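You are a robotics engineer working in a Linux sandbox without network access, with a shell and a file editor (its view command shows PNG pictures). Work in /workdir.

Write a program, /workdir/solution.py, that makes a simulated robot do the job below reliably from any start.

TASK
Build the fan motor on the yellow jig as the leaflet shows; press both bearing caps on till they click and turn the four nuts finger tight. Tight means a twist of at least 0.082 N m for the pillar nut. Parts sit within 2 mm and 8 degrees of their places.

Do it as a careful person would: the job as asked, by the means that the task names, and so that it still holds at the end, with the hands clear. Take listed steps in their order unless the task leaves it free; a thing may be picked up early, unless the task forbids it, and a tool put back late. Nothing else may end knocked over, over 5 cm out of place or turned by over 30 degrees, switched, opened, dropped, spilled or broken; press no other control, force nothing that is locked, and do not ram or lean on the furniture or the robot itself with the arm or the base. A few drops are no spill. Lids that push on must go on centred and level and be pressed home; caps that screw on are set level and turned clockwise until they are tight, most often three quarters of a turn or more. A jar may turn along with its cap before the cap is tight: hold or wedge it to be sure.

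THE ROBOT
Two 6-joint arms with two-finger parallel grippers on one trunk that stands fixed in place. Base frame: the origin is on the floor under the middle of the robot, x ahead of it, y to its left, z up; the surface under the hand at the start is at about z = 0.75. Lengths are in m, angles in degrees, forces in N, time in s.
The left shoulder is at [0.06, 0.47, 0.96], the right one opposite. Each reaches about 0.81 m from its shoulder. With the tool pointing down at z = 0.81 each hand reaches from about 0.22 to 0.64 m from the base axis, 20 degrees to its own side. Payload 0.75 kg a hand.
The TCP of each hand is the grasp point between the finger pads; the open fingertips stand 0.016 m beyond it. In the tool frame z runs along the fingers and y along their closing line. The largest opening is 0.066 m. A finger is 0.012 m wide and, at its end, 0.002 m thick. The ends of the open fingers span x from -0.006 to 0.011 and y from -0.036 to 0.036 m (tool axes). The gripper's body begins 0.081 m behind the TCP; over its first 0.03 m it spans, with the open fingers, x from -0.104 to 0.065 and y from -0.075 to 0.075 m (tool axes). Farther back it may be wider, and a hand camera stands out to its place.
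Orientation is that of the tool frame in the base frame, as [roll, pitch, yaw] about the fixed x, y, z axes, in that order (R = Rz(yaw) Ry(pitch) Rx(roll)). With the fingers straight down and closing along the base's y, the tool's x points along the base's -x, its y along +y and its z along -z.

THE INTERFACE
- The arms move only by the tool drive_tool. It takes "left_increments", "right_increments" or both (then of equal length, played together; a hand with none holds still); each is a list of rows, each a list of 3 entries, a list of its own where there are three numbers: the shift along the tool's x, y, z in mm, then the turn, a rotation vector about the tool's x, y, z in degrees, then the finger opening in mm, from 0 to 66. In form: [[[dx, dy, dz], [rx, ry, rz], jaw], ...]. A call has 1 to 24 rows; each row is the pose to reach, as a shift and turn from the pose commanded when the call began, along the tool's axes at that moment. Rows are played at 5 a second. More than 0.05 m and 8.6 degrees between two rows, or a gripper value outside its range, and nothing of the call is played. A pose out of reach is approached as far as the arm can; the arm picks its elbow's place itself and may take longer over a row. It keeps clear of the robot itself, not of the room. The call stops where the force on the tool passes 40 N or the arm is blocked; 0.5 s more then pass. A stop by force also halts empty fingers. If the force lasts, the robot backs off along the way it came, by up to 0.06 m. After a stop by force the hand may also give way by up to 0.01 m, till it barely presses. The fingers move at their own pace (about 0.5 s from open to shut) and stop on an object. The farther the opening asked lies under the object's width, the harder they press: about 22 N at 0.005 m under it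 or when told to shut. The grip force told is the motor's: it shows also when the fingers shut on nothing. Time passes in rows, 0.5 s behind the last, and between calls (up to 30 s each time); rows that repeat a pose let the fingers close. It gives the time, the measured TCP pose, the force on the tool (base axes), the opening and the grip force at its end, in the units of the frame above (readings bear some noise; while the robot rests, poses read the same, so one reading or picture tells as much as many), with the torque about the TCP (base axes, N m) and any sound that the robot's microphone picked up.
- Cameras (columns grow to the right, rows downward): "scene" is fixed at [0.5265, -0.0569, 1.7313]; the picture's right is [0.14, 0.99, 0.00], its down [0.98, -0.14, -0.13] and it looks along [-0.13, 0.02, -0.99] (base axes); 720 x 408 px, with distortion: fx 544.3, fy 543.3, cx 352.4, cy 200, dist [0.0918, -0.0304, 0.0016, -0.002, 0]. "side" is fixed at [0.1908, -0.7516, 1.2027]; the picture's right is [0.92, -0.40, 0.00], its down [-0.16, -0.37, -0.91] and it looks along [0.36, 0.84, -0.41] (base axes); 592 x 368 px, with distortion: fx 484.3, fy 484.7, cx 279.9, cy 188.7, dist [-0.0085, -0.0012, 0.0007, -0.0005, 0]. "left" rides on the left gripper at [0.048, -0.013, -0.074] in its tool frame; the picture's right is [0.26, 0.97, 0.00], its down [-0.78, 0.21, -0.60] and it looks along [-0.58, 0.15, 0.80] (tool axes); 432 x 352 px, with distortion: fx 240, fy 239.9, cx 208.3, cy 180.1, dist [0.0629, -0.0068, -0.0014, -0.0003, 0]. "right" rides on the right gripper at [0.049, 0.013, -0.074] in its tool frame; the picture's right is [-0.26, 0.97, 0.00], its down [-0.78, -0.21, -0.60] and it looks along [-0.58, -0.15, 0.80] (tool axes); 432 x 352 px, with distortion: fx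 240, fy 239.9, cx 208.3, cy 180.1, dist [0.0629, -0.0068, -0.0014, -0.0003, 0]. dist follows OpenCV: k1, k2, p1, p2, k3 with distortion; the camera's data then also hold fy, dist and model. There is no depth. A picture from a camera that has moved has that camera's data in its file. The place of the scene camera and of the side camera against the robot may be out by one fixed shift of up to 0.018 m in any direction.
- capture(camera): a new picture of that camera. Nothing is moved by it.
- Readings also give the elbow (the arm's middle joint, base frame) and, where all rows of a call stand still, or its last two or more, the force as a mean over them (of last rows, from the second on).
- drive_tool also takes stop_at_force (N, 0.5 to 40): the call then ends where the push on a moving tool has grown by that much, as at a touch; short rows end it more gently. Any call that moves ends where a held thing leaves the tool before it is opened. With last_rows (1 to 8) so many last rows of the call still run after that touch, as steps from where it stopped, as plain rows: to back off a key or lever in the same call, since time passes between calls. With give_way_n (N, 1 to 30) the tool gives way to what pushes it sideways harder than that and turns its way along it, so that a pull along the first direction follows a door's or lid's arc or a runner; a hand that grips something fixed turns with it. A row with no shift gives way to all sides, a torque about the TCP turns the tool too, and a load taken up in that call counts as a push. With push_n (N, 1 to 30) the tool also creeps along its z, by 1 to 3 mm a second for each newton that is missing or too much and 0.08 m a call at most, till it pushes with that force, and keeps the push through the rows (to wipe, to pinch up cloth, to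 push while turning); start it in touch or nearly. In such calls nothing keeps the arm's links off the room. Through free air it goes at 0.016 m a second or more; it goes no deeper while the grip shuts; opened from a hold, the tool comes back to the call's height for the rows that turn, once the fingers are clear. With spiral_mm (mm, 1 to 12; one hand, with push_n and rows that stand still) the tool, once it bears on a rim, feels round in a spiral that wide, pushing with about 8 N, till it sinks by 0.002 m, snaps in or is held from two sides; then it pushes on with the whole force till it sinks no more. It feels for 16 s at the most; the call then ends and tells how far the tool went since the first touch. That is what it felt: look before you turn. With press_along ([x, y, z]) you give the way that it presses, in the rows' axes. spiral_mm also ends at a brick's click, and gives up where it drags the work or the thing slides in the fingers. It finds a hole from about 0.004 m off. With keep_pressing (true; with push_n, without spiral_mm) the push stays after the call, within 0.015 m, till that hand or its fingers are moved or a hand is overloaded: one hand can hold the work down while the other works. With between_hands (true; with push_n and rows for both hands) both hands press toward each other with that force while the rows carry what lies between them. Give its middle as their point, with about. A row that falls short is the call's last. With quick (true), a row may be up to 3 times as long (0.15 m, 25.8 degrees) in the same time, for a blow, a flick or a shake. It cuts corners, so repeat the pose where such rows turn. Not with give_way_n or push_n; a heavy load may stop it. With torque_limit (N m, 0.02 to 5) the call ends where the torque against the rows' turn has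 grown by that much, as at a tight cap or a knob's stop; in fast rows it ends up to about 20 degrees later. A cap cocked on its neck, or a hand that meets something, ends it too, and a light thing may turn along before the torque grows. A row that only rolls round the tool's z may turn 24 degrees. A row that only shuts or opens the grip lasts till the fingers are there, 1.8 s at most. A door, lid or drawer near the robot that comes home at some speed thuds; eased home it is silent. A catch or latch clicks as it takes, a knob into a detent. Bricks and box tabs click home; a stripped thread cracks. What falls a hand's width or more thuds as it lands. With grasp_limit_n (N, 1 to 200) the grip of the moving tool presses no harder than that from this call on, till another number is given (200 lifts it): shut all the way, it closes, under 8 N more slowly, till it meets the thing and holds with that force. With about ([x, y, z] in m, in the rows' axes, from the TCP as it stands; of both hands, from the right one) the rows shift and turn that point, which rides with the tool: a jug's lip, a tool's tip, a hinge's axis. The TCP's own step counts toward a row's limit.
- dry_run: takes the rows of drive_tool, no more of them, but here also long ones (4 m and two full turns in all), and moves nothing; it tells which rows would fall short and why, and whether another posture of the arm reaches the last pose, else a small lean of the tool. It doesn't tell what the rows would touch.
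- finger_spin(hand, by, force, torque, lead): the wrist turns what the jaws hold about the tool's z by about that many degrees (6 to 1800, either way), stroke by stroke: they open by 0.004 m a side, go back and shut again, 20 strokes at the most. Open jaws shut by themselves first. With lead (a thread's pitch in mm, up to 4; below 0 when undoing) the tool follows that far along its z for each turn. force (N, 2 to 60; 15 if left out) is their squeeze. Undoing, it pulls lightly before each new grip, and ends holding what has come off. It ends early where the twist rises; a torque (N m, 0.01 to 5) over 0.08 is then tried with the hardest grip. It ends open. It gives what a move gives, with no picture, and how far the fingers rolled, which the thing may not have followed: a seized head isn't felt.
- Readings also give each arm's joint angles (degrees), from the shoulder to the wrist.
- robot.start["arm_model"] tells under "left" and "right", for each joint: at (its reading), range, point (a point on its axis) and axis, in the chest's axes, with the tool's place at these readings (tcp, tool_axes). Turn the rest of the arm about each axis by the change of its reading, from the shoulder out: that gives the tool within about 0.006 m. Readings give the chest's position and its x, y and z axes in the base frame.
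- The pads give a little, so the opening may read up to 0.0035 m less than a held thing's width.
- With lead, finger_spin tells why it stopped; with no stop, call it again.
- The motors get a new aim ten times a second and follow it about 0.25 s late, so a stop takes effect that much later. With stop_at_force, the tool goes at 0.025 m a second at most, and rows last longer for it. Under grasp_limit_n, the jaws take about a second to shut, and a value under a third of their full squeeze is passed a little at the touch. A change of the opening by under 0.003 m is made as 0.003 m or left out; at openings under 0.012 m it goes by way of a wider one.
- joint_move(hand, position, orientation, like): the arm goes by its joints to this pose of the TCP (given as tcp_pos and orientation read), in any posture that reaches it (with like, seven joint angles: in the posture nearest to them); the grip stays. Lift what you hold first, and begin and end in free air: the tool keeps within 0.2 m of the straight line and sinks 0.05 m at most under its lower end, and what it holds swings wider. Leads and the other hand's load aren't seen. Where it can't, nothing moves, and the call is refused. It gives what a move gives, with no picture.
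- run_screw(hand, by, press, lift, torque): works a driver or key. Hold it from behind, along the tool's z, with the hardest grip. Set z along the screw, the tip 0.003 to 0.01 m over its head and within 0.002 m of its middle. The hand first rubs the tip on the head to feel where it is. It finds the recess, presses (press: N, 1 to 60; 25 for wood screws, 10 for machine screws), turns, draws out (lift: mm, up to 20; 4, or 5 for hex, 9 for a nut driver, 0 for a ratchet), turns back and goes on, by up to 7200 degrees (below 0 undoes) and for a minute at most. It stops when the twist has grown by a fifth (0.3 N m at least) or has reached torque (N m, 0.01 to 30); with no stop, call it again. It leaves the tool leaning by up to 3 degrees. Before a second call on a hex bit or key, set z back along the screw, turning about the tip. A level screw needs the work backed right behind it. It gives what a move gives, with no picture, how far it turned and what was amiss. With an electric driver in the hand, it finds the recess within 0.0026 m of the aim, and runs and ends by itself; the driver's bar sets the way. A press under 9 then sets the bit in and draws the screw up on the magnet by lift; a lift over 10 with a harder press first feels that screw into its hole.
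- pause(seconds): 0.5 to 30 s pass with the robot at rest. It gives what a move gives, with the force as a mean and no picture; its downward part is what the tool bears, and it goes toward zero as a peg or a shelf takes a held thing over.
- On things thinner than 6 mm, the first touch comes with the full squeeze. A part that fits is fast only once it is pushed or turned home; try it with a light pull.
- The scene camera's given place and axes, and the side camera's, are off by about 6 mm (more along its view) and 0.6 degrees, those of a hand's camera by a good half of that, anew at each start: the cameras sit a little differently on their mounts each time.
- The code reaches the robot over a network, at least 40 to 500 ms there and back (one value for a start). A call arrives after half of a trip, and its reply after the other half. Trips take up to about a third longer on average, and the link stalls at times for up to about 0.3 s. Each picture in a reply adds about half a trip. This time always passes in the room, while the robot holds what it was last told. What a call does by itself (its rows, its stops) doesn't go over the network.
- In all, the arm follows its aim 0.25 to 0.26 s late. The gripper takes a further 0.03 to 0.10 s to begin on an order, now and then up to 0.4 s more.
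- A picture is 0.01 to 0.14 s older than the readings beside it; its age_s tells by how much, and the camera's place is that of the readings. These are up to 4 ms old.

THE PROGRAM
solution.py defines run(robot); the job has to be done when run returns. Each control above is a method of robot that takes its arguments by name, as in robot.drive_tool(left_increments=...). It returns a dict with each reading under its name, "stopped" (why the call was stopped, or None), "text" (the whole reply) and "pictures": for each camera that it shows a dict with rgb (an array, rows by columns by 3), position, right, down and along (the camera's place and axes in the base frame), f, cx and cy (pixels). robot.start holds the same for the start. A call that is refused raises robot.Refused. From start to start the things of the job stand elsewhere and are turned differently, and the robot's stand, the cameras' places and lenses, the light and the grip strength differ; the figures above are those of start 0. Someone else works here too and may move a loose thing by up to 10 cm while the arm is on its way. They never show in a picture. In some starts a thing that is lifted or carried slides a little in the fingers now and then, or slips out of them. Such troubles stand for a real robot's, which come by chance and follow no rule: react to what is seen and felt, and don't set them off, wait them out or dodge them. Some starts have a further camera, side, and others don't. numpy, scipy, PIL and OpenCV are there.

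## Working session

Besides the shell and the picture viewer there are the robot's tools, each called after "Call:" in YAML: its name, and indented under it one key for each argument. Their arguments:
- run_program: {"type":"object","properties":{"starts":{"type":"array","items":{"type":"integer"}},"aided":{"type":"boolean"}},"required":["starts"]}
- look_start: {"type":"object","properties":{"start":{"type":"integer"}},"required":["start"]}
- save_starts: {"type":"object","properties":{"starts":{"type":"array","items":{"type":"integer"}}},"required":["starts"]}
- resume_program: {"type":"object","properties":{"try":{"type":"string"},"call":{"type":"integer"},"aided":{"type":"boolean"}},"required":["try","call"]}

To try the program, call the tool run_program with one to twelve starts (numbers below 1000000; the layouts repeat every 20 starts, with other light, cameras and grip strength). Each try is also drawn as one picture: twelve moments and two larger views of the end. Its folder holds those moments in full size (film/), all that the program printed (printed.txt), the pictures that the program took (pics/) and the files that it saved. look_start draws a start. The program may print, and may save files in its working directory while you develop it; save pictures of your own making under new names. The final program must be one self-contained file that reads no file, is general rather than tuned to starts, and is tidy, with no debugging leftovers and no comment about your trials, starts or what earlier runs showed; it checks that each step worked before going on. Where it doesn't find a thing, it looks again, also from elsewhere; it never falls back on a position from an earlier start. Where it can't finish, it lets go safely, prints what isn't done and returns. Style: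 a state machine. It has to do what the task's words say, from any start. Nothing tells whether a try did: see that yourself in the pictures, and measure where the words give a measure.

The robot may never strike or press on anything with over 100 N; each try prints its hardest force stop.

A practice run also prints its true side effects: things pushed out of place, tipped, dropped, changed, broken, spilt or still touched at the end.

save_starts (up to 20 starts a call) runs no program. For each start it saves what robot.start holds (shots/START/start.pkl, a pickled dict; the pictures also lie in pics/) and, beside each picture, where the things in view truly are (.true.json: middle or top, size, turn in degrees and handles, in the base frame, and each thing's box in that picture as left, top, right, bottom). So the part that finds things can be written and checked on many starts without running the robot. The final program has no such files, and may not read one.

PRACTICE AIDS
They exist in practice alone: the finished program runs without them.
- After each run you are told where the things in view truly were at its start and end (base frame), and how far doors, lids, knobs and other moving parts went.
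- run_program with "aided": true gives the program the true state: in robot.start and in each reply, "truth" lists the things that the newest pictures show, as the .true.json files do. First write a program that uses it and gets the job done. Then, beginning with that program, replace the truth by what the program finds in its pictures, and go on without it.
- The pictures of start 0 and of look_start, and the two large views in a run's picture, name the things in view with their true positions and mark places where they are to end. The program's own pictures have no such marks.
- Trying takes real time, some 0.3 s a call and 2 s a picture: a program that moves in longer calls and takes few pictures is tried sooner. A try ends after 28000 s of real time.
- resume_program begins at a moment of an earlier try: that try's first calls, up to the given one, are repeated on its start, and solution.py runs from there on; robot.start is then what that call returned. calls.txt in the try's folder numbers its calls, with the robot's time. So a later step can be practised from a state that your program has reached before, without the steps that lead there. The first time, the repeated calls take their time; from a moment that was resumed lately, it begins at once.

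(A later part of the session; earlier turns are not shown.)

Call:
run_program:
  starts: [100,101,102,103,104,105,106,107,108,109]

```text
start 100: the program ran to its end; ended at 187 s after 105 calls; force stops 0; side effects: none; picture: runs/048_start100/film.png
truly, at the start (base frame, m): rear end bell middle [0.475, 0.075, 0.768], turned -90.0 degrees; front end bell middle [0.475, -0.195, 0.769], turned -90.0 degrees; stator middle [0.585, 0.075, 0.778], turned -90.0 degrees; armature middle [0.595, 0.165, 0.825], turned -90.0 degrees; nylon spacer middle [0.595, 0.215, 0.764], turned -90.0 degrees; shaft bush middle [0.455, 0.155, 0.763], turned -90.0 degrees; felt ring middle [0.455, 0.208, 0.762], turned -90.0 degrees; shaft bush middle [0.455, -0.275, 0.763], turned -90.0 degrees; felt ring middle [0.455, -0.328, 0.762], turned -90.0 degrees; fibre washer middle [0.57, -0.175, 0.769], turned -90.0 degrees; fibre washer middle [0.57, -0.223, 0.769], turned -90.0 degrees; fibre washer middle [0.57, -0.271, 0.769], turned -90.0 degrees; fibre washer middle [0.57, -0.319, 0.769], turned -90.0 degrees; bearing cap middle [0.515, 0.175, 0.764], turned -90.0 degrees; bearing cap middle [0.515, -0.295, 0.764], turned -90.0 degrees; pillar nut middle [0.62, -0.175, 0.769], turned -90.0 degrees
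truly, at the end (base frame, m): rear end bell middle [0.521, -0.059, 0.792], turned -90.0 degrees; front end bell middle [0.475, -0.195, 0.769], turned -90.0 degrees; stator middle [0.585, 0.075, 0.778], turned -90.0 degrees; armature middle [0.595, 0.165, 0.825], turned -90.0 degrees; nylon spacer middle [0.595, 0.215, 0.764], turned -90.0 degrees; shaft bush middle [0.455, 0.155, 0.763], turned -90.0 degrees; felt ring middle [0.455, 0.208, 0.762], turned -90.0 degrees; shaft bush middle [0.455, -0.275, 0.763], turned -90.0 degrees; felt ring middle [0.455, -0.328, 0.762], turned -90.0 degrees; fibre washer middle [0.57, -0.175, 0.769], turned -90.0 degrees; fibre washer middle [0.57, -0.223, 0.769], turned -90.0 degrees; fibre washer middle [0.57, -0.271, 0.769], turned -90.0 degrees; fibre washer middle [0.57, -0.319, 0.769], turned -90.0 degrees; bearing cap middle [0.515, 0.175, 0.764], turned -90.0 degrees; bearing cap middle [0.515, -0.295, 0.764], turned -90.0 degrees; pillar nut middle [0.62, -0.175, 0.769], turned -90.0 degrees
pick, step 2: the bush is not where it was
pick, step 2: the bush is not where it was
pick, step 2: the bush is not where it was
pick, step 2: the bush is not where it was
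pick, step 2: the bush is not where it was
not done: bush, felt, cap, stator, armature, spacer, front bell, bush, felt, cap, washer, washer, washer, washer, nut, nut, nut, nut
END 105 187.3 done 1

start 101: the program ran to its end; ended at 567 s after 321 calls; force stops 0; side effects: none; picture: runs/048_start101/film.png
truly, at the start (base frame, m): rear end bell middle [0.475, 0.075, 0.768], turned -90.0 degrees; front end bell middle [0.475, -0.195, 0.769], turned -90.0 degrees; stator middle [0.585, 0.075, 0.778], turned -90.0 degrees; armature middle [0.595, 0.165, 0.825], turned -90.0 degrees; nylon spacer middle [0.595, 0.215, 0.764], turned -90.0 degrees; shaft bush middle [0.455, 0.155, 0.763], turned -90.0 degrees; felt ring middle [0.455, 0.208, 0.762], turned -90.0 degrees; shaft bush middle [0.455, -0.275, 0.763], turned -90.0 degrees; felt ring middle [0.455, -0.328, 0.762], turned -90.0 degrees; fibre washer middle [0.57, -0.175, 0.769], turned -90.0 degrees; fibre washer middle [0.57, -0.223, 0.769], turned -90.0 degrees; fibre washer middle [0.57, -0.271, 0.769], turned -90.0 degrees; fibre washer middle [0.57, -0.319, 0.769], turned -90.0 degrees; bearing cap middle [0.515, 0.175, 0.764], turned -90.0 degrees; bearing cap middle [0.515, -0.295, 0.764], turned -90.0 degrees; pillar nut middle [0.62, -0.175, 0.769], turned -90.0 degrees
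truly, at the end (base frame, m): rear end bell middle [0.52, -0.059, 0.792], turned -90.0 degrees; front end bell middle [0.475, -0.195, 0.769], turned -90.0 degrees; stator middle [0.52, -0.059, 0.818], turned -90.0 degrees; armature middle [0.595, 0.165, 0.825], turned -90.0 degrees; nylon spacer middle [0.595, 0.215, 0.764], turned -90.0 degrees; shaft bush middle [0.519, -0.059, 0.791], turned -61.0 degrees; felt ring middle [0.519, -0.059, 0.792], turned -61.0 degrees; shaft bush middle [0.455, -0.275, 0.763], turned -90.0 degrees; felt ring middle [0.455, -0.328, 0.762], turned -90.0 degrees; fibre washer middle [0.57, -0.175, 0.769], turned -90.0 degrees; fibre washer middle [0.57, -0.223, 0.769], turned -90.0 degrees; fibre washer middle [0.57, -0.271, 0.769], turned -90.0 degrees; fibre washer middle [0.57, -0.319, 0.769], turned -90.0 degrees; bearing cap middle [0.52, -0.059, 0.793], turned -129.0 degrees; bearing cap middle [0.515, -0.295, 0.764], turned -90.0 degrees; pillar nut middle [0.62, -0.175, 0.769], turned -90.0 degrees
pick, step 4: the cap is not where it was
check, step 5: the stator is not seated
find, step 5: no stator is to be seen
find, step 5: no stator is to be seen
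find, step 5: no stator is to be seen
find, step 5: no stator is to be seen
not done: stator, armature, spacer, front bell, bush, felt, cap, washer, washer, washer, washer, nut, nut, nut, nut
END 321 566.7 done 4

start 102: the program ran to its end; ended at 330 s after 139 calls; force stops 0; side effects: none; picture: runs/048_start102/film.png
truly, at the start (base frame, m): rear end bell middle [0.475, 0.075, 0.768], turned -90.0 degrees; front end bell middle [0.475, -0.195, 0.769], turned -90.0 degrees; stator middle [0.585, 0.075, 0.778], turned -90.0 degrees; armature middle [0.595, 0.165, 0.825], turned -90.0 degrees; nylon spacer middle [0.595, 0.215, 0.764], turned -90.0 degrees; shaft bush middle [0.455, 0.155, 0.763], turned -90.0 degrees; felt ring middle [0.455, 0.208, 0.762], turned -90.0 degrees; shaft bush middle [0.455, -0.275, 0.763], turned -90.0 degrees; felt ring middle [0.455, -0.328, 0.762], turned -90.0 degrees; fibre washer middle [0.57, -0.175, 0.769], turned -90.0 degrees; fibre washer middle [0.57, -0.223, 0.769], turned -90.0 degrees; fibre washer middle [0.57, -0.271, 0.769], turned -90.0 degrees; fibre washer middle [0.57, -0.319, 0.769], turned -90.0 degrees; bearing cap middle [0.515, 0.175, 0.764], turned -90.0 degrees; bearing cap middle [0.515, -0.295, 0.764], turned -90.0 degrees; pillar nut middle [0.62, -0.175, 0.769], turned -90.0 degrees
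truly, at the end (base frame, m): rear end bell middle [0.325, 0.071, 0.76], turned -90.0 degrees; front end bell middle [0.475, -0.195, 0.769], turned -90.0 degrees; stator middle [0.585, 0.075, 0.778], turned -90.0 degrees; armature middle [0.595, 0.165, 0.825], turned -90.0 degrees; nylon spacer middle [0.595, 0.215, 0.764], turned -90.0 degrees; shaft bush middle [0.455, 0.155, 0.763], turned -90.0 degrees; felt ring middle [0.455, 0.208, 0.762], turned -90.0 degrees; shaft bush middle [0.455, -0.275, 0.763], turned -90.0 degrees; felt ring middle [0.455, -0.328, 0.762], turned -90.0 degrees; fibre washer middle [0.57, -0.175, 0.769], turned -90.0 degrees; fibre washer middle [0.57, -0.223, 0.769], turned -90.0 degrees; fibre washer middle [0.57, -0.271, 0.769], turned -90.0 degrees; fibre washer middle [0.57, -0.319, 0.769], turned -90.0 degrees; bearing cap middle [0.515, 0.175, 0.764], turned -90.0 degrees; bearing cap middle [0.515, -0.295, 0.764], turned -90.0 degrees; pillar nut middle [0.62, -0.175, 0.769], turned -90.0 degrees
pick, step 1: the rear bell is not where it was
find, step 1: no rear bell is to be seen
find, step 1: no rear bell is to be seen
find, step 1: no rear bell is to be seen
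find, step 1: no rear bell is to be seen
not done: rear bell, bush, felt, cap, stator, armature, spacer, front bell, bush, felt, cap, washer, washer, washer, washer, nut, nut, nut, nut
END 139 330.0 done 0

start 103: the program ran to its end; ended at 2015 s after 1100 calls; force stops 0; side effects: none; picture: runs/048_start103/film.png
truly, at the start (base frame, m): rear end bell middle [0.475, 0.075, 0.768], turned -90.0 degrees; front end bell middle [0.475, -0.195, 0.769], turned -90.0 degrees; stator middle [0.585, 0.075, 0.778], turned -90.0 degrees; armature middle [0.595, 0.165, 0.825], turned -90.0 degrees; nylon spacer middle [0.595, 0.215, 0.764], turned -90.0 degrees; shaft bush middle [0.455, 0.155, 0.763], turned -90.0 degrees; felt ring middle [0.455, 0.208, 0.762], turned -90.0 degrees; shaft bush middle [0.455, -0.275, 0.763], turned -90.0 degrees; felt ring middle [0.455, -0.328, 0.762], turned -90.0 degrees; fibre washer middle [0.57, -0.175, 0.769], turned -90.0 degrees; fibre washer middle [0.57, -0.223, 0.769], turned -90.0 degrees; fibre washer middle [0.57, -0.271, 0.769], turned -90.0 degrees; fibre washer middle [0.57, -0.319, 0.769], turned -90.0 degrees; bearing cap middle [0.515, 0.175, 0.764], turned -90.0 degrees; bearing cap middle [0.515, -0.295, 0.764], turned -90.0 degrees; pillar nut middle [0.62, -0.175, 0.769], turned -90.0 degrees
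truly, at the end (base frame, m): rear end bell middle [0.521, -0.059, 0.792], turned -91.0 degrees; front end bell middle [0.521, -0.059, 0.833], turned -91.0 degrees; stator middle [0.521, -0.059, 0.812], turned -90.0 degrees; armature middle [0.521, -0.059, 0.833], turned -121.0 degrees; nylon spacer middle [0.521, -0.059, 0.83], turned -74.0 degrees; shaft bush middle [0.52, -0.059, 0.791], turned -136.0 degrees; felt ring middle [0.52, -0.06, 0.792], turned -62.0 degrees; shaft bush middle [0.521, -0.059, 0.847], turned -124.0 degrees; felt ring middle [0.521, -0.06, 0.848], turned -118.0 degrees; fibre washer middle [0.498, -0.082, 0.843], turned -78.0 degrees; fibre washer middle [0.543, -0.082, 0.843], turned -39.0 degrees; fibre washer middle [0.543, -0.038, 0.843], turned -103.0 degrees; bearing cap middle [0.521, -0.059, 0.793], turned -61.0 degrees; bearing cap middle [0.521, -0.059, 0.849], turned -111.0 degrees; pillar nut middle [0.498, -0.082, 0.854], turned -84.0 degrees; pillar nut middle [0.498, -0.037, 0.854], turned -135.0 degrees
fit, step 10: the felt is not seen in the fingers
not done: nothing
END 1100 2015.0 done 19

start 104: the program ran to its end; ended at 607 s after 323 calls; force stops 0; side effects: none; picture: runs/048_start104/film.png
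truly, at the start (base frame, m): rear end bell middle [0.475, 0.075, 0.768], turned -90.0 degrees; front end bell middle [0.475, -0.195, 0.769], turned -90.0 degrees; stator middle [0.585, 0.075, 0.778], turned -90.0 degrees; armature middle [0.595, 0.165, 0.825], turned -90.0 degrees; nylon spacer middle [0.595, 0.215, 0.764], turned -90.0 degrees; shaft bush middle [0.455, 0.155, 0.763], turned -90.0 degrees; felt ring middle [0.455, 0.208, 0.762], turned -90.0 degrees; shaft bush middle [0.455, -0.275, 0.763], turned -90.0 degrees; felt ring middle [0.455, -0.328, 0.762], turned -90.0 degrees; fibre washer middle [0.57, -0.175, 0.769], turned -90.0 degrees; fibre washer middle [0.57, -0.223, 0.769], turned -90.0 degrees; fibre washer middle [0.57, -0.271, 0.769], turned -90.0 degrees; fibre washer middle [0.57, -0.319, 0.769], turned -90.0 degrees; bearing cap middle [0.515, 0.175, 0.764], turned -90.0 degrees; bearing cap middle [0.515, -0.295, 0.764], turned -90.0 degrees; pillar nut middle [0.62, -0.175, 0.769], turned -90.0 degrees
truly, at the end (base frame, m): rear end bell middle [0.521, -0.06, 0.792], turned -90.0 degrees; front end bell middle [0.475, -0.195, 0.769], turned -90.0 degrees; stator middle [0.52, -0.06, 0.818], turned -90.0 degrees; armature middle [0.595, 0.165, 0.825], turned -90.0 degrees; nylon spacer middle [0.595, 0.215, 0.764], turned -90.0 degrees; shaft bush middle [0.521, -0.06, 0.791], turned -121.0 degrees; felt ring middle [0.521, -0.06, 0.792], turned -150.0 degrees; shaft bush middle [0.455, -0.275, 0.763], turned -90.0 degrees; felt ring middle [0.455, -0.328, 0.762], turned -90.0 degrees; fibre washer middle [0.57, -0.175, 0.769], turned -90.0 degrees; fibre washer middle [0.57, -0.223, 0.769], turned -90.0 degrees; fibre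 washer middle [0.57, -0.271, 0.769], turned -90.0 degrees; fibre washer middle [0.57, -0.319, 0.769], turned -90.0 degrees; bearing cap middle [0.521, -0.06, 0.793], turned -136.0 degrees; bearing cap middle [0.515, -0.295, 0.764], turned -90.0 degrees; pillar nut middle [0.62, -0.175, 0.769], turned -90.0 degrees
a bush has been moved
pick, step 2: the bush is not where it was
check, step 5: the stator is not seated
find, step 5: no stator is to be seen
find, step 5: no stator is to be seen
find, step 5: no stator is to be seen
find, step 5: no stator is to be seen
not done: stator, armature, spacer, front bell, bush, felt, cap, washer, washer, washer, washer, nut, nut, nut, nut
END 323 606.4 done 4

start 105: the program ran to its end; ended at 3279 s after 1404 calls; force stops 0; side effects: none; picture: runs/048_start105/film.png
truly, at the start (base frame, m): rear end bell middle [0.475, 0.075, 0.768], turned -90.0 degrees; front end bell middle [0.475, -0.195, 0.769], turned -90.0 degrees; stator middle [0.585, 0.075, 0.778], turned -90.0 degrees; armature middle [0.595, 0.165, 0.825], turned -90.0 degrees; nylon spacer middle [0.595, 0.215, 0.764], turned -90.0 degrees; shaft bush middle [0.455, 0.155, 0.763], turned -90.0 degrees; felt ring middle [0.455, 0.208, 0.762], turned -90.0 degrees; shaft bush middle [0.455, -0.275, 0.763], turned -90.0 degrees; felt ring middle [0.455, -0.328, 0.762], turned -90.0 degrees; fibre washer middle [0.57, -0.175, 0.769], turned -90.0 degrees; fibre washer middle [0.57, -0.223, 0.769], turned -90.0 degrees; fibre washer middle [0.57, -0.271, 0.769], turned -90.0 degrees; fibre washer middle [0.57, -0.319, 0.769], turned -90.0 degrees; bearing cap middle [0.515, 0.175, 0.764], turned -90.0 degrees; bearing cap middle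 [0.515, -0.295, 0.764], turned -90.0 degrees; pillar nut middle [0.62, -0.175, 0.769], turned -90.0 degrees
truly, at the end (base frame, m): rear end bell middle [0.524, -0.059, 0.792], turned -88.0 degrees; front end bell middle [0.525, -0.059, 0.833], turned -88.0 degrees; stator middle [0.525, -0.059, 0.812], turned -88.0 degrees; armature middle [0.525, -0.059, 0.833], turned -142.0 degrees; nylon spacer middle [0.526, -0.059, 0.831], turned -74.0 degrees; shaft bush middle [0.525, -0.059, 0.791], turned -59.0 degrees; felt ring middle [0.525, -0.059, 0.792], turned -63.0 degrees; shaft bush middle [0.525, -0.059, 0.847], turned -30.0 degrees; felt ring middle [0.526, -0.059, 0.848], turned -27.0 degrees; fibre washer middle [0.503, -0.082, 0.843], turned -77.0 degrees; fibre washer middle [0.502, -0.038, 0.843], turned -111.0 degrees; fibre washer middle [0.546, -0.036, 0.843], turned -32.0 degrees; bearing cap middle [0.525, -0.059, 0.794], turned -66.0 degrees; bearing cap middle [0.525, -0.059, 0.849], turned -32.0 degrees; pillar nut middle [0.503, -0.083, 0.854], turned -25.0 degrees; pillar nut middle [0.501, -0.038, 0.854], turned -78.0 degrees
tighten, step 17: the nut does not run down
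tighten, step 17: the nut does not run down
not done: nothing
END 1404 3278.7 done 19

start 106: the program ran to its end; ended at 4869 s after 1742 calls; force stops 0; side effects: none; picture: runs/048_start106/film.png
truly, at the start (base frame, m): rear end bell middle [0.475, 0.075, 0.768], turned -90.0 degrees; front end bell middle [0.475, -0.195, 0.769], turned -90.0 degrees; stator middle [0.585, 0.075, 0.778], turned -90.0 degrees; armature middle [0.595, 0.165, 0.825], turned -90.0 degrees; nylon spacer middle [0.595, 0.215, 0.764], turned -90.0 degrees; shaft bush middle [0.455, 0.155, 0.763], turned -90.0 degrees; felt ring middle [0.455, 0.208, 0.762], turned -90.0 degrees; shaft bush middle [0.455, -0.275, 0.763], turned -90.0 degrees; felt ring middle [0.455, -0.328, 0.762], turned -90.0 degrees; fibre washer middle [0.57, -0.175, 0.769], turned -90.0 degrees; fibre washer middle [0.57, -0.223, 0.769], turned -90.0 degrees; fibre washer middle [0.57, -0.271, 0.769], turned -90.0 degrees; fibre washer middle [0.57, -0.319, 0.769], turned -90.0 degrees; bearing cap middle [0.515, 0.175, 0.764], turned -90.0 degrees; bearing cap middle [0.515, -0.295, 0.764], turned -90.0 degrees; pillar nut middle [0.62, -0.175, 0.769], turned -90.0 degrees
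truly, at the end (base frame, m): rear end bell middle [0.523, -0.059, 0.792], turned -90.0 degrees; front end bell middle [0.525, -0.059, 0.833], turned -91.0 degrees; stator middle [0.524, -0.059, 0.812], turned -91.0 degrees; armature middle [0.524, -0.059, 0.833], turned -122.0 degrees; nylon spacer middle [0.525, -0.059, 0.83], turned -78.0 degrees; shaft bush middle [0.524, -0.058, 0.791], turned -50.0 degrees; felt ring middle [0.523, -0.058, 0.792], turned -65.0 degrees; shaft bush middle [0.524, -0.059, 0.847], turned -122.0 degrees; felt ring middle [0.524, -0.059, 0.848], turned -30.0 degrees; fibre washer middle [0.502, -0.081, 0.843], turned -76.0 degrees; fibre washer middle [0.503, -0.037, 0.843], turned -109.0 degrees; fibre washer middle [0.546, -0.082, 0.843], turned -40.0 degrees; fibre washer middle [0.547, -0.038, 0.843], turned -26.0 degrees; bearing cap middle [0.523, -0.059, 0.793], turned -65.0 degrees; bearing cap middle [0.525, -0.059, 0.85], turned -120.0 degrees; pillar nut middle [0.502, -0.082, 0.854], turned -25.0 degrees
tighten, step 19: the nut does not run down
tighten, step 19: the nut does not run down
tighten, step 19: the nut does not run down
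tighten, step 19: the nut does not run down
tighten, step 19: the nut does not run down
not done: nut
END 1742 4868.9 done 18

start 107: the program ran to its end; ended at 2546 s after 1251 calls; force stops 0; side effects: none; picture: runs/048_start107/film.png
truly, at the start (base frame, m): rear end bell middle [0.475, 0.075, 0.768], turned -90.0 degrees; front end bell middle [0.475, -0.195, 0.769], turned -90.0 degrees; stator middle [0.585, 0.075, 0.778], turned -90.0 degrees; armature middle [0.595, 0.165, 0.825], turned -90.0 degrees; nylon spacer middle [0.595, 0.215, 0.764], turned -90.0 degrees; shaft bush middle [0.455, 0.155, 0.763], turned -90.0 degrees; felt ring middle [0.455, 0.208, 0.762], turned -90.0 degrees; shaft bush middle [0.455, -0.275, 0.763], turned -90.0 degrees; felt ring middle [0.455, -0.328, 0.762], turned -90.0 degrees; fibre washer middle [0.57, -0.175, 0.769], turned -90.0 degrees; fibre washer middle [0.57, -0.223, 0.769], turned -90.0 degrees; fibre washer middle [0.57, -0.271, 0.769], turned -90.0 degrees; fibre washer middle [0.57, -0.319, 0.769], turned -90.0 degrees; bearing cap middle [0.515, 0.175, 0.764], turned -90.0 degrees; bearing cap middle [0.515, -0.295, 0.764], turned -90.0 degrees; pillar nut middle [0.62, -0.175, 0.769], turned -90.0 degrees
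truly, at the end (base frame, m): rear end bell middle [0.523, -0.058, 0.792], turned -89.0 degrees; front end bell middle [0.523, -0.057, 0.833], turned -89.0 degrees; stator middle [0.523, -0.057, 0.812], turned -89.0 degrees; armature middle [0.524, -0.058, 0.833], turned -140.0 degrees; nylon spacer middle [0.524, -0.058, 0.83], turned -79.0 degrees; shaft bush middle [0.523, -0.058, 0.791], turned -70.0 degrees; felt ring middle [0.524, -0.058, 0.792], turned -60.0 degrees; shaft bush middle [0.524, -0.058, 0.847], turned -32.0 degrees; felt ring middle [0.524, -0.057, 0.848], turned -34.0 degrees; fibre washer middle [0.501, -0.081, 0.843], turned -75.0 degrees; fibre washer middle [0.501, -0.036, 0.843], turned -105.0 degrees; fibre washer middle [0.546, -0.08, 0.843], turned -5.0 degrees; fibre washer middle [0.545, -0.035, 0.843], turned -23.0 degrees; bearing cap middle [0.523, -0.058, 0.793], turned -67.0 degrees; bearing cap middle [0.523, -0.058, 0.85], turned -37.0 degrees; pillar nut middle [0.501, -0.081, 0.854], turned -41.0 degrees
a bush has been moved
pick, step 2: the bush is not where it was
not done: nothing
END 1251 2546.0 done 19

start 108: the program ran to its end; ended at 448 s after 254 calls; force stops 0; side effects: none; picture: runs/048_start108/film.png
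truly, at the start (base frame, m): rear end bell middle [0.475, 0.075, 0.768], turned -90.0 degrees; front end bell middle [0.475, -0.195, 0.769], turned -90.0 degrees; stator middle [0.585, 0.075, 0.778], turned -90.0 degrees; armature middle [0.595, 0.165, 0.825], turned -90.0 degrees; nylon spacer middle [0.595, 0.215, 0.764], turned -90.0 degrees; shaft bush middle [0.455, 0.155, 0.763], turned -90.0 degrees; felt ring middle [0.455, 0.208, 0.762], turned -90.0 degrees; shaft bush middle [0.455, -0.275, 0.763], turned -90.0 degrees; felt ring middle [0.455, -0.328, 0.762], turned -90.0 degrees; fibre washer middle [0.57, -0.175, 0.769], turned -90.0 degrees; fibre washer middle [0.57, -0.223, 0.769], turned -90.0 degrees; fibre washer middle [0.57, -0.271, 0.769], turned -90.0 degrees; fibre washer middle [0.57, -0.319, 0.769], turned -90.0 degrees; bearing cap middle [0.515, 0.175, 0.764], turned -90.0 degrees; bearing cap middle [0.515, -0.295, 0.764], turned -90.0 degrees; pillar nut middle [0.62, -0.175, 0.769], turned -90.0 degrees
truly, at the end (base frame, m): rear end bell middle [0.521, -0.06, 0.792], turned -90.0 degrees; front end bell middle [0.475, -0.195, 0.769], turned -90.0 degrees; stator middle [0.52, -0.06, 0.818], turned 180.0 degrees; armature middle [0.595, 0.165, 0.825], turned -90.0 degrees; nylon spacer middle [0.595, 0.215, 0.764], turned -90.0 degrees; shaft bush middle [0.521, -0.061, 0.791], turned -56.0 degrees; felt ring middle [0.52, -0.06, 0.792], turned -150.0 degrees; shaft bush middle [0.455, -0.275, 0.763], turned -90.0 degrees; felt ring middle [0.455, -0.328, 0.762], turned -90.0 degrees; fibre washer middle [0.57, -0.175, 0.769], turned -90.0 degrees; fibre washer middle [0.57, -0.223, 0.769], turned -90.0 degrees; fibre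 washer middle [0.57, -0.271, 0.769], turned -90.0 degrees; fibre washer middle [0.57, -0.319, 0.769], turned -90.0 degrees; bearing cap middle [0.521, -0.06, 0.793], turned -138.0 degrees; bearing cap middle [0.515, -0.295, 0.764], turned -90.0 degrees; pillar nut middle [0.62, -0.175, 0.769], turned -90.0 degrees
pick, step 6: the armature is not where it was
pick, step 6: the armature is not where it was
pick, step 6: the armature is not where it was
pick, step 6: the armature is not where it was
pick, step 6: the armature is not where it was
not done: armature, spacer, front bell, bush, felt, cap, washer, washer, washer, washer, nut, nut, nut, nut
END 254 447.6 done 5

start 109: the program ran to its end; ended at 578 s after 404 calls; force stops 0; side effects: none; picture: runs/048_start109/film.png
truly, at the start (base frame, m): rear end bell middle [0.475, 0.075, 0.768], turned -90.0 degrees; front end bell middle [0.475, -0.195, 0.769], turned -90.0 degrees; stator middle [0.585, 0.075, 0.778], turned -90.0 degrees; armature middle [0.595, 0.165, 0.825], turned -90.0 degrees; nylon spacer middle [0.595, 0.215, 0.764], turned -90.0 degrees; shaft bush middle [0.455, 0.155, 0.763], turned -90.0 degrees; felt ring middle [0.455, 0.208, 0.762], turned -90.0 degrees; shaft bush middle [0.455, -0.275, 0.763], turned -90.0 degrees; felt ring middle [0.455, -0.328, 0.762], turned -90.0 degrees; fibre washer middle [0.57, -0.175, 0.769], turned -90.0 degrees; fibre washer middle [0.57, -0.223, 0.769], turned -90.0 degrees; fibre washer middle [0.57, -0.271, 0.769], turned -90.0 degrees; fibre washer middle [0.57, -0.319, 0.769], turned -90.0 degrees; bearing cap middle [0.515, 0.175, 0.764], turned -90.0 degrees; bearing cap middle [0.515, -0.295, 0.764], turned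 -90.0 degrees; pillar nut middle [0.62, -0.175, 0.769], turned -90.0 degrees
truly, at the end (base frame, m): rear end bell middle [0.521, -0.06, 0.792], turned -90.0 degrees; front end bell middle [0.521, -0.059, 0.833], turned -90.0 degrees; stator middle [0.521, -0.059, 0.812], turned -90.0 degrees; armature middle [0.521, -0.06, 0.833], turned -144.0 degrees; nylon spacer middle [0.52, -0.06, 0.831], turned -78.0 degrees; shaft bush middle [0.52, -0.06, 0.791], turned -79.0 degrees; felt ring middle [0.52, -0.06, 0.792], turned -66.0 degrees; shaft bush middle [0.521, -0.06, 0.847], turned -39.0 degrees; felt ring middle [0.455, -0.328, 0.762], turned -90.0 degrees; fibre washer middle [0.57, -0.175, 0.769], turned -90.0 degrees; fibre washer middle [0.57, -0.223, 0.769], turned -90.0 degrees; fibre washer middle [0.57, -0.271, 0.769], turned -90.0 degrees; fibre washer middle [0.57, -0.319, 0.769], turned -90.0 degrees; bearing cap middle [0.521, -0.06, 0.794], turned -69.0 degrees; bearing cap middle [0.515, -0.295, 0.764], turned -90.0 degrees; pillar nut middle [0.62, -0.175, 0.769], turned -90.0 degrees
fit, step 9: the right arm stopped short: stopped in row 3 (right hand): the held thing left the tool; the commanded pose is now the measured one
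find, step 9: no bush is to be seen
choose, step 9: the bush is out of reach
choose, step 9: the bush is out of reach
choose, step 9: the bush is out of reach
not done: bush, felt, cap, washer, washer, washer, washer, nut, nut, nut, nut
END 404 577.6 done 8
```

```bash
cd /workdir; wc -l src/*.py dev/*.py; ls runs | tail -20
```

```text
    56 src/a_geo.py
   399 src/b_vis.py
   334 src/c_arm.py
    58 src/d_parts.py
   121 src/e_plan.py
   208 src/f_map.py
   601 src/g_job.py
    55 dev/arm.py
    10 dev/brief.py
    18 dev/c1.py
    14 dev/c2.py
    39 dev/cal.py
  1789 dev/core.py
    36 dev/dbg.py
    16 dev/f1.py
    41 dev/f2.py
     7 dev/f3.py
    14 dev/f4.py
    34 dev/f5.py
    62 dev/g1.py
    18 dev/g2.py
    17 dev/g3.py
    22 dev/g4.py
    30 dev/g5.py
    13 dev/h1.py
    14 dev/h2.py
    28 dev/hand.py
    13 dev/k1.py
    15 dev/k2.py
    22 dev/k3.py
     6 dev/k4.py
    11 dev/k5.py
     8 dev/k6.py
     7 dev/k7.py
    15 dev/k8.py
    35 dev/kin.py
   231 dev/lab.py
   231 dev/lab_old.py
    22 dev/m1.py
     5 dev/m2.py
    15 dev/m3.py
    28 dev/m4.py
    33 dev/p1.py
    15 dev/p2.py
    11 dev/p3.py
    10 dev/p4.py
     9 dev/p5.py
    18 dev/p6.py
     4 dev/p7.py
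    10 dev/q1.py
     4 dev/q2.py
     8 dev/q3.py
     9 dev/q4.py
    23 dev/q5.py
    48 dev/q6.py
    19 dev/q7.py
    22 dev/q8.py
    23 dev/rp.py
     9 dev/s0.py
    16 dev/s1.py
     8 dev/s2.py
    31 dev/s3.py
    11 dev/s4.py
    27 dev/s5.py
    17 dev/s6.py
    29 dev/tri.py
   416 dev/vis.py
    92 dev/wrap.py
  5640 total
044_start47
044_start8
046_start42
046_start44
046_start47
046_start8
047_start41
047_start42
047_start44
047_start8
048_start100
048_start101
048_start102
048_start103
048_start104
048_start105
048_start106
048_start107
048_start108
048_start109
```

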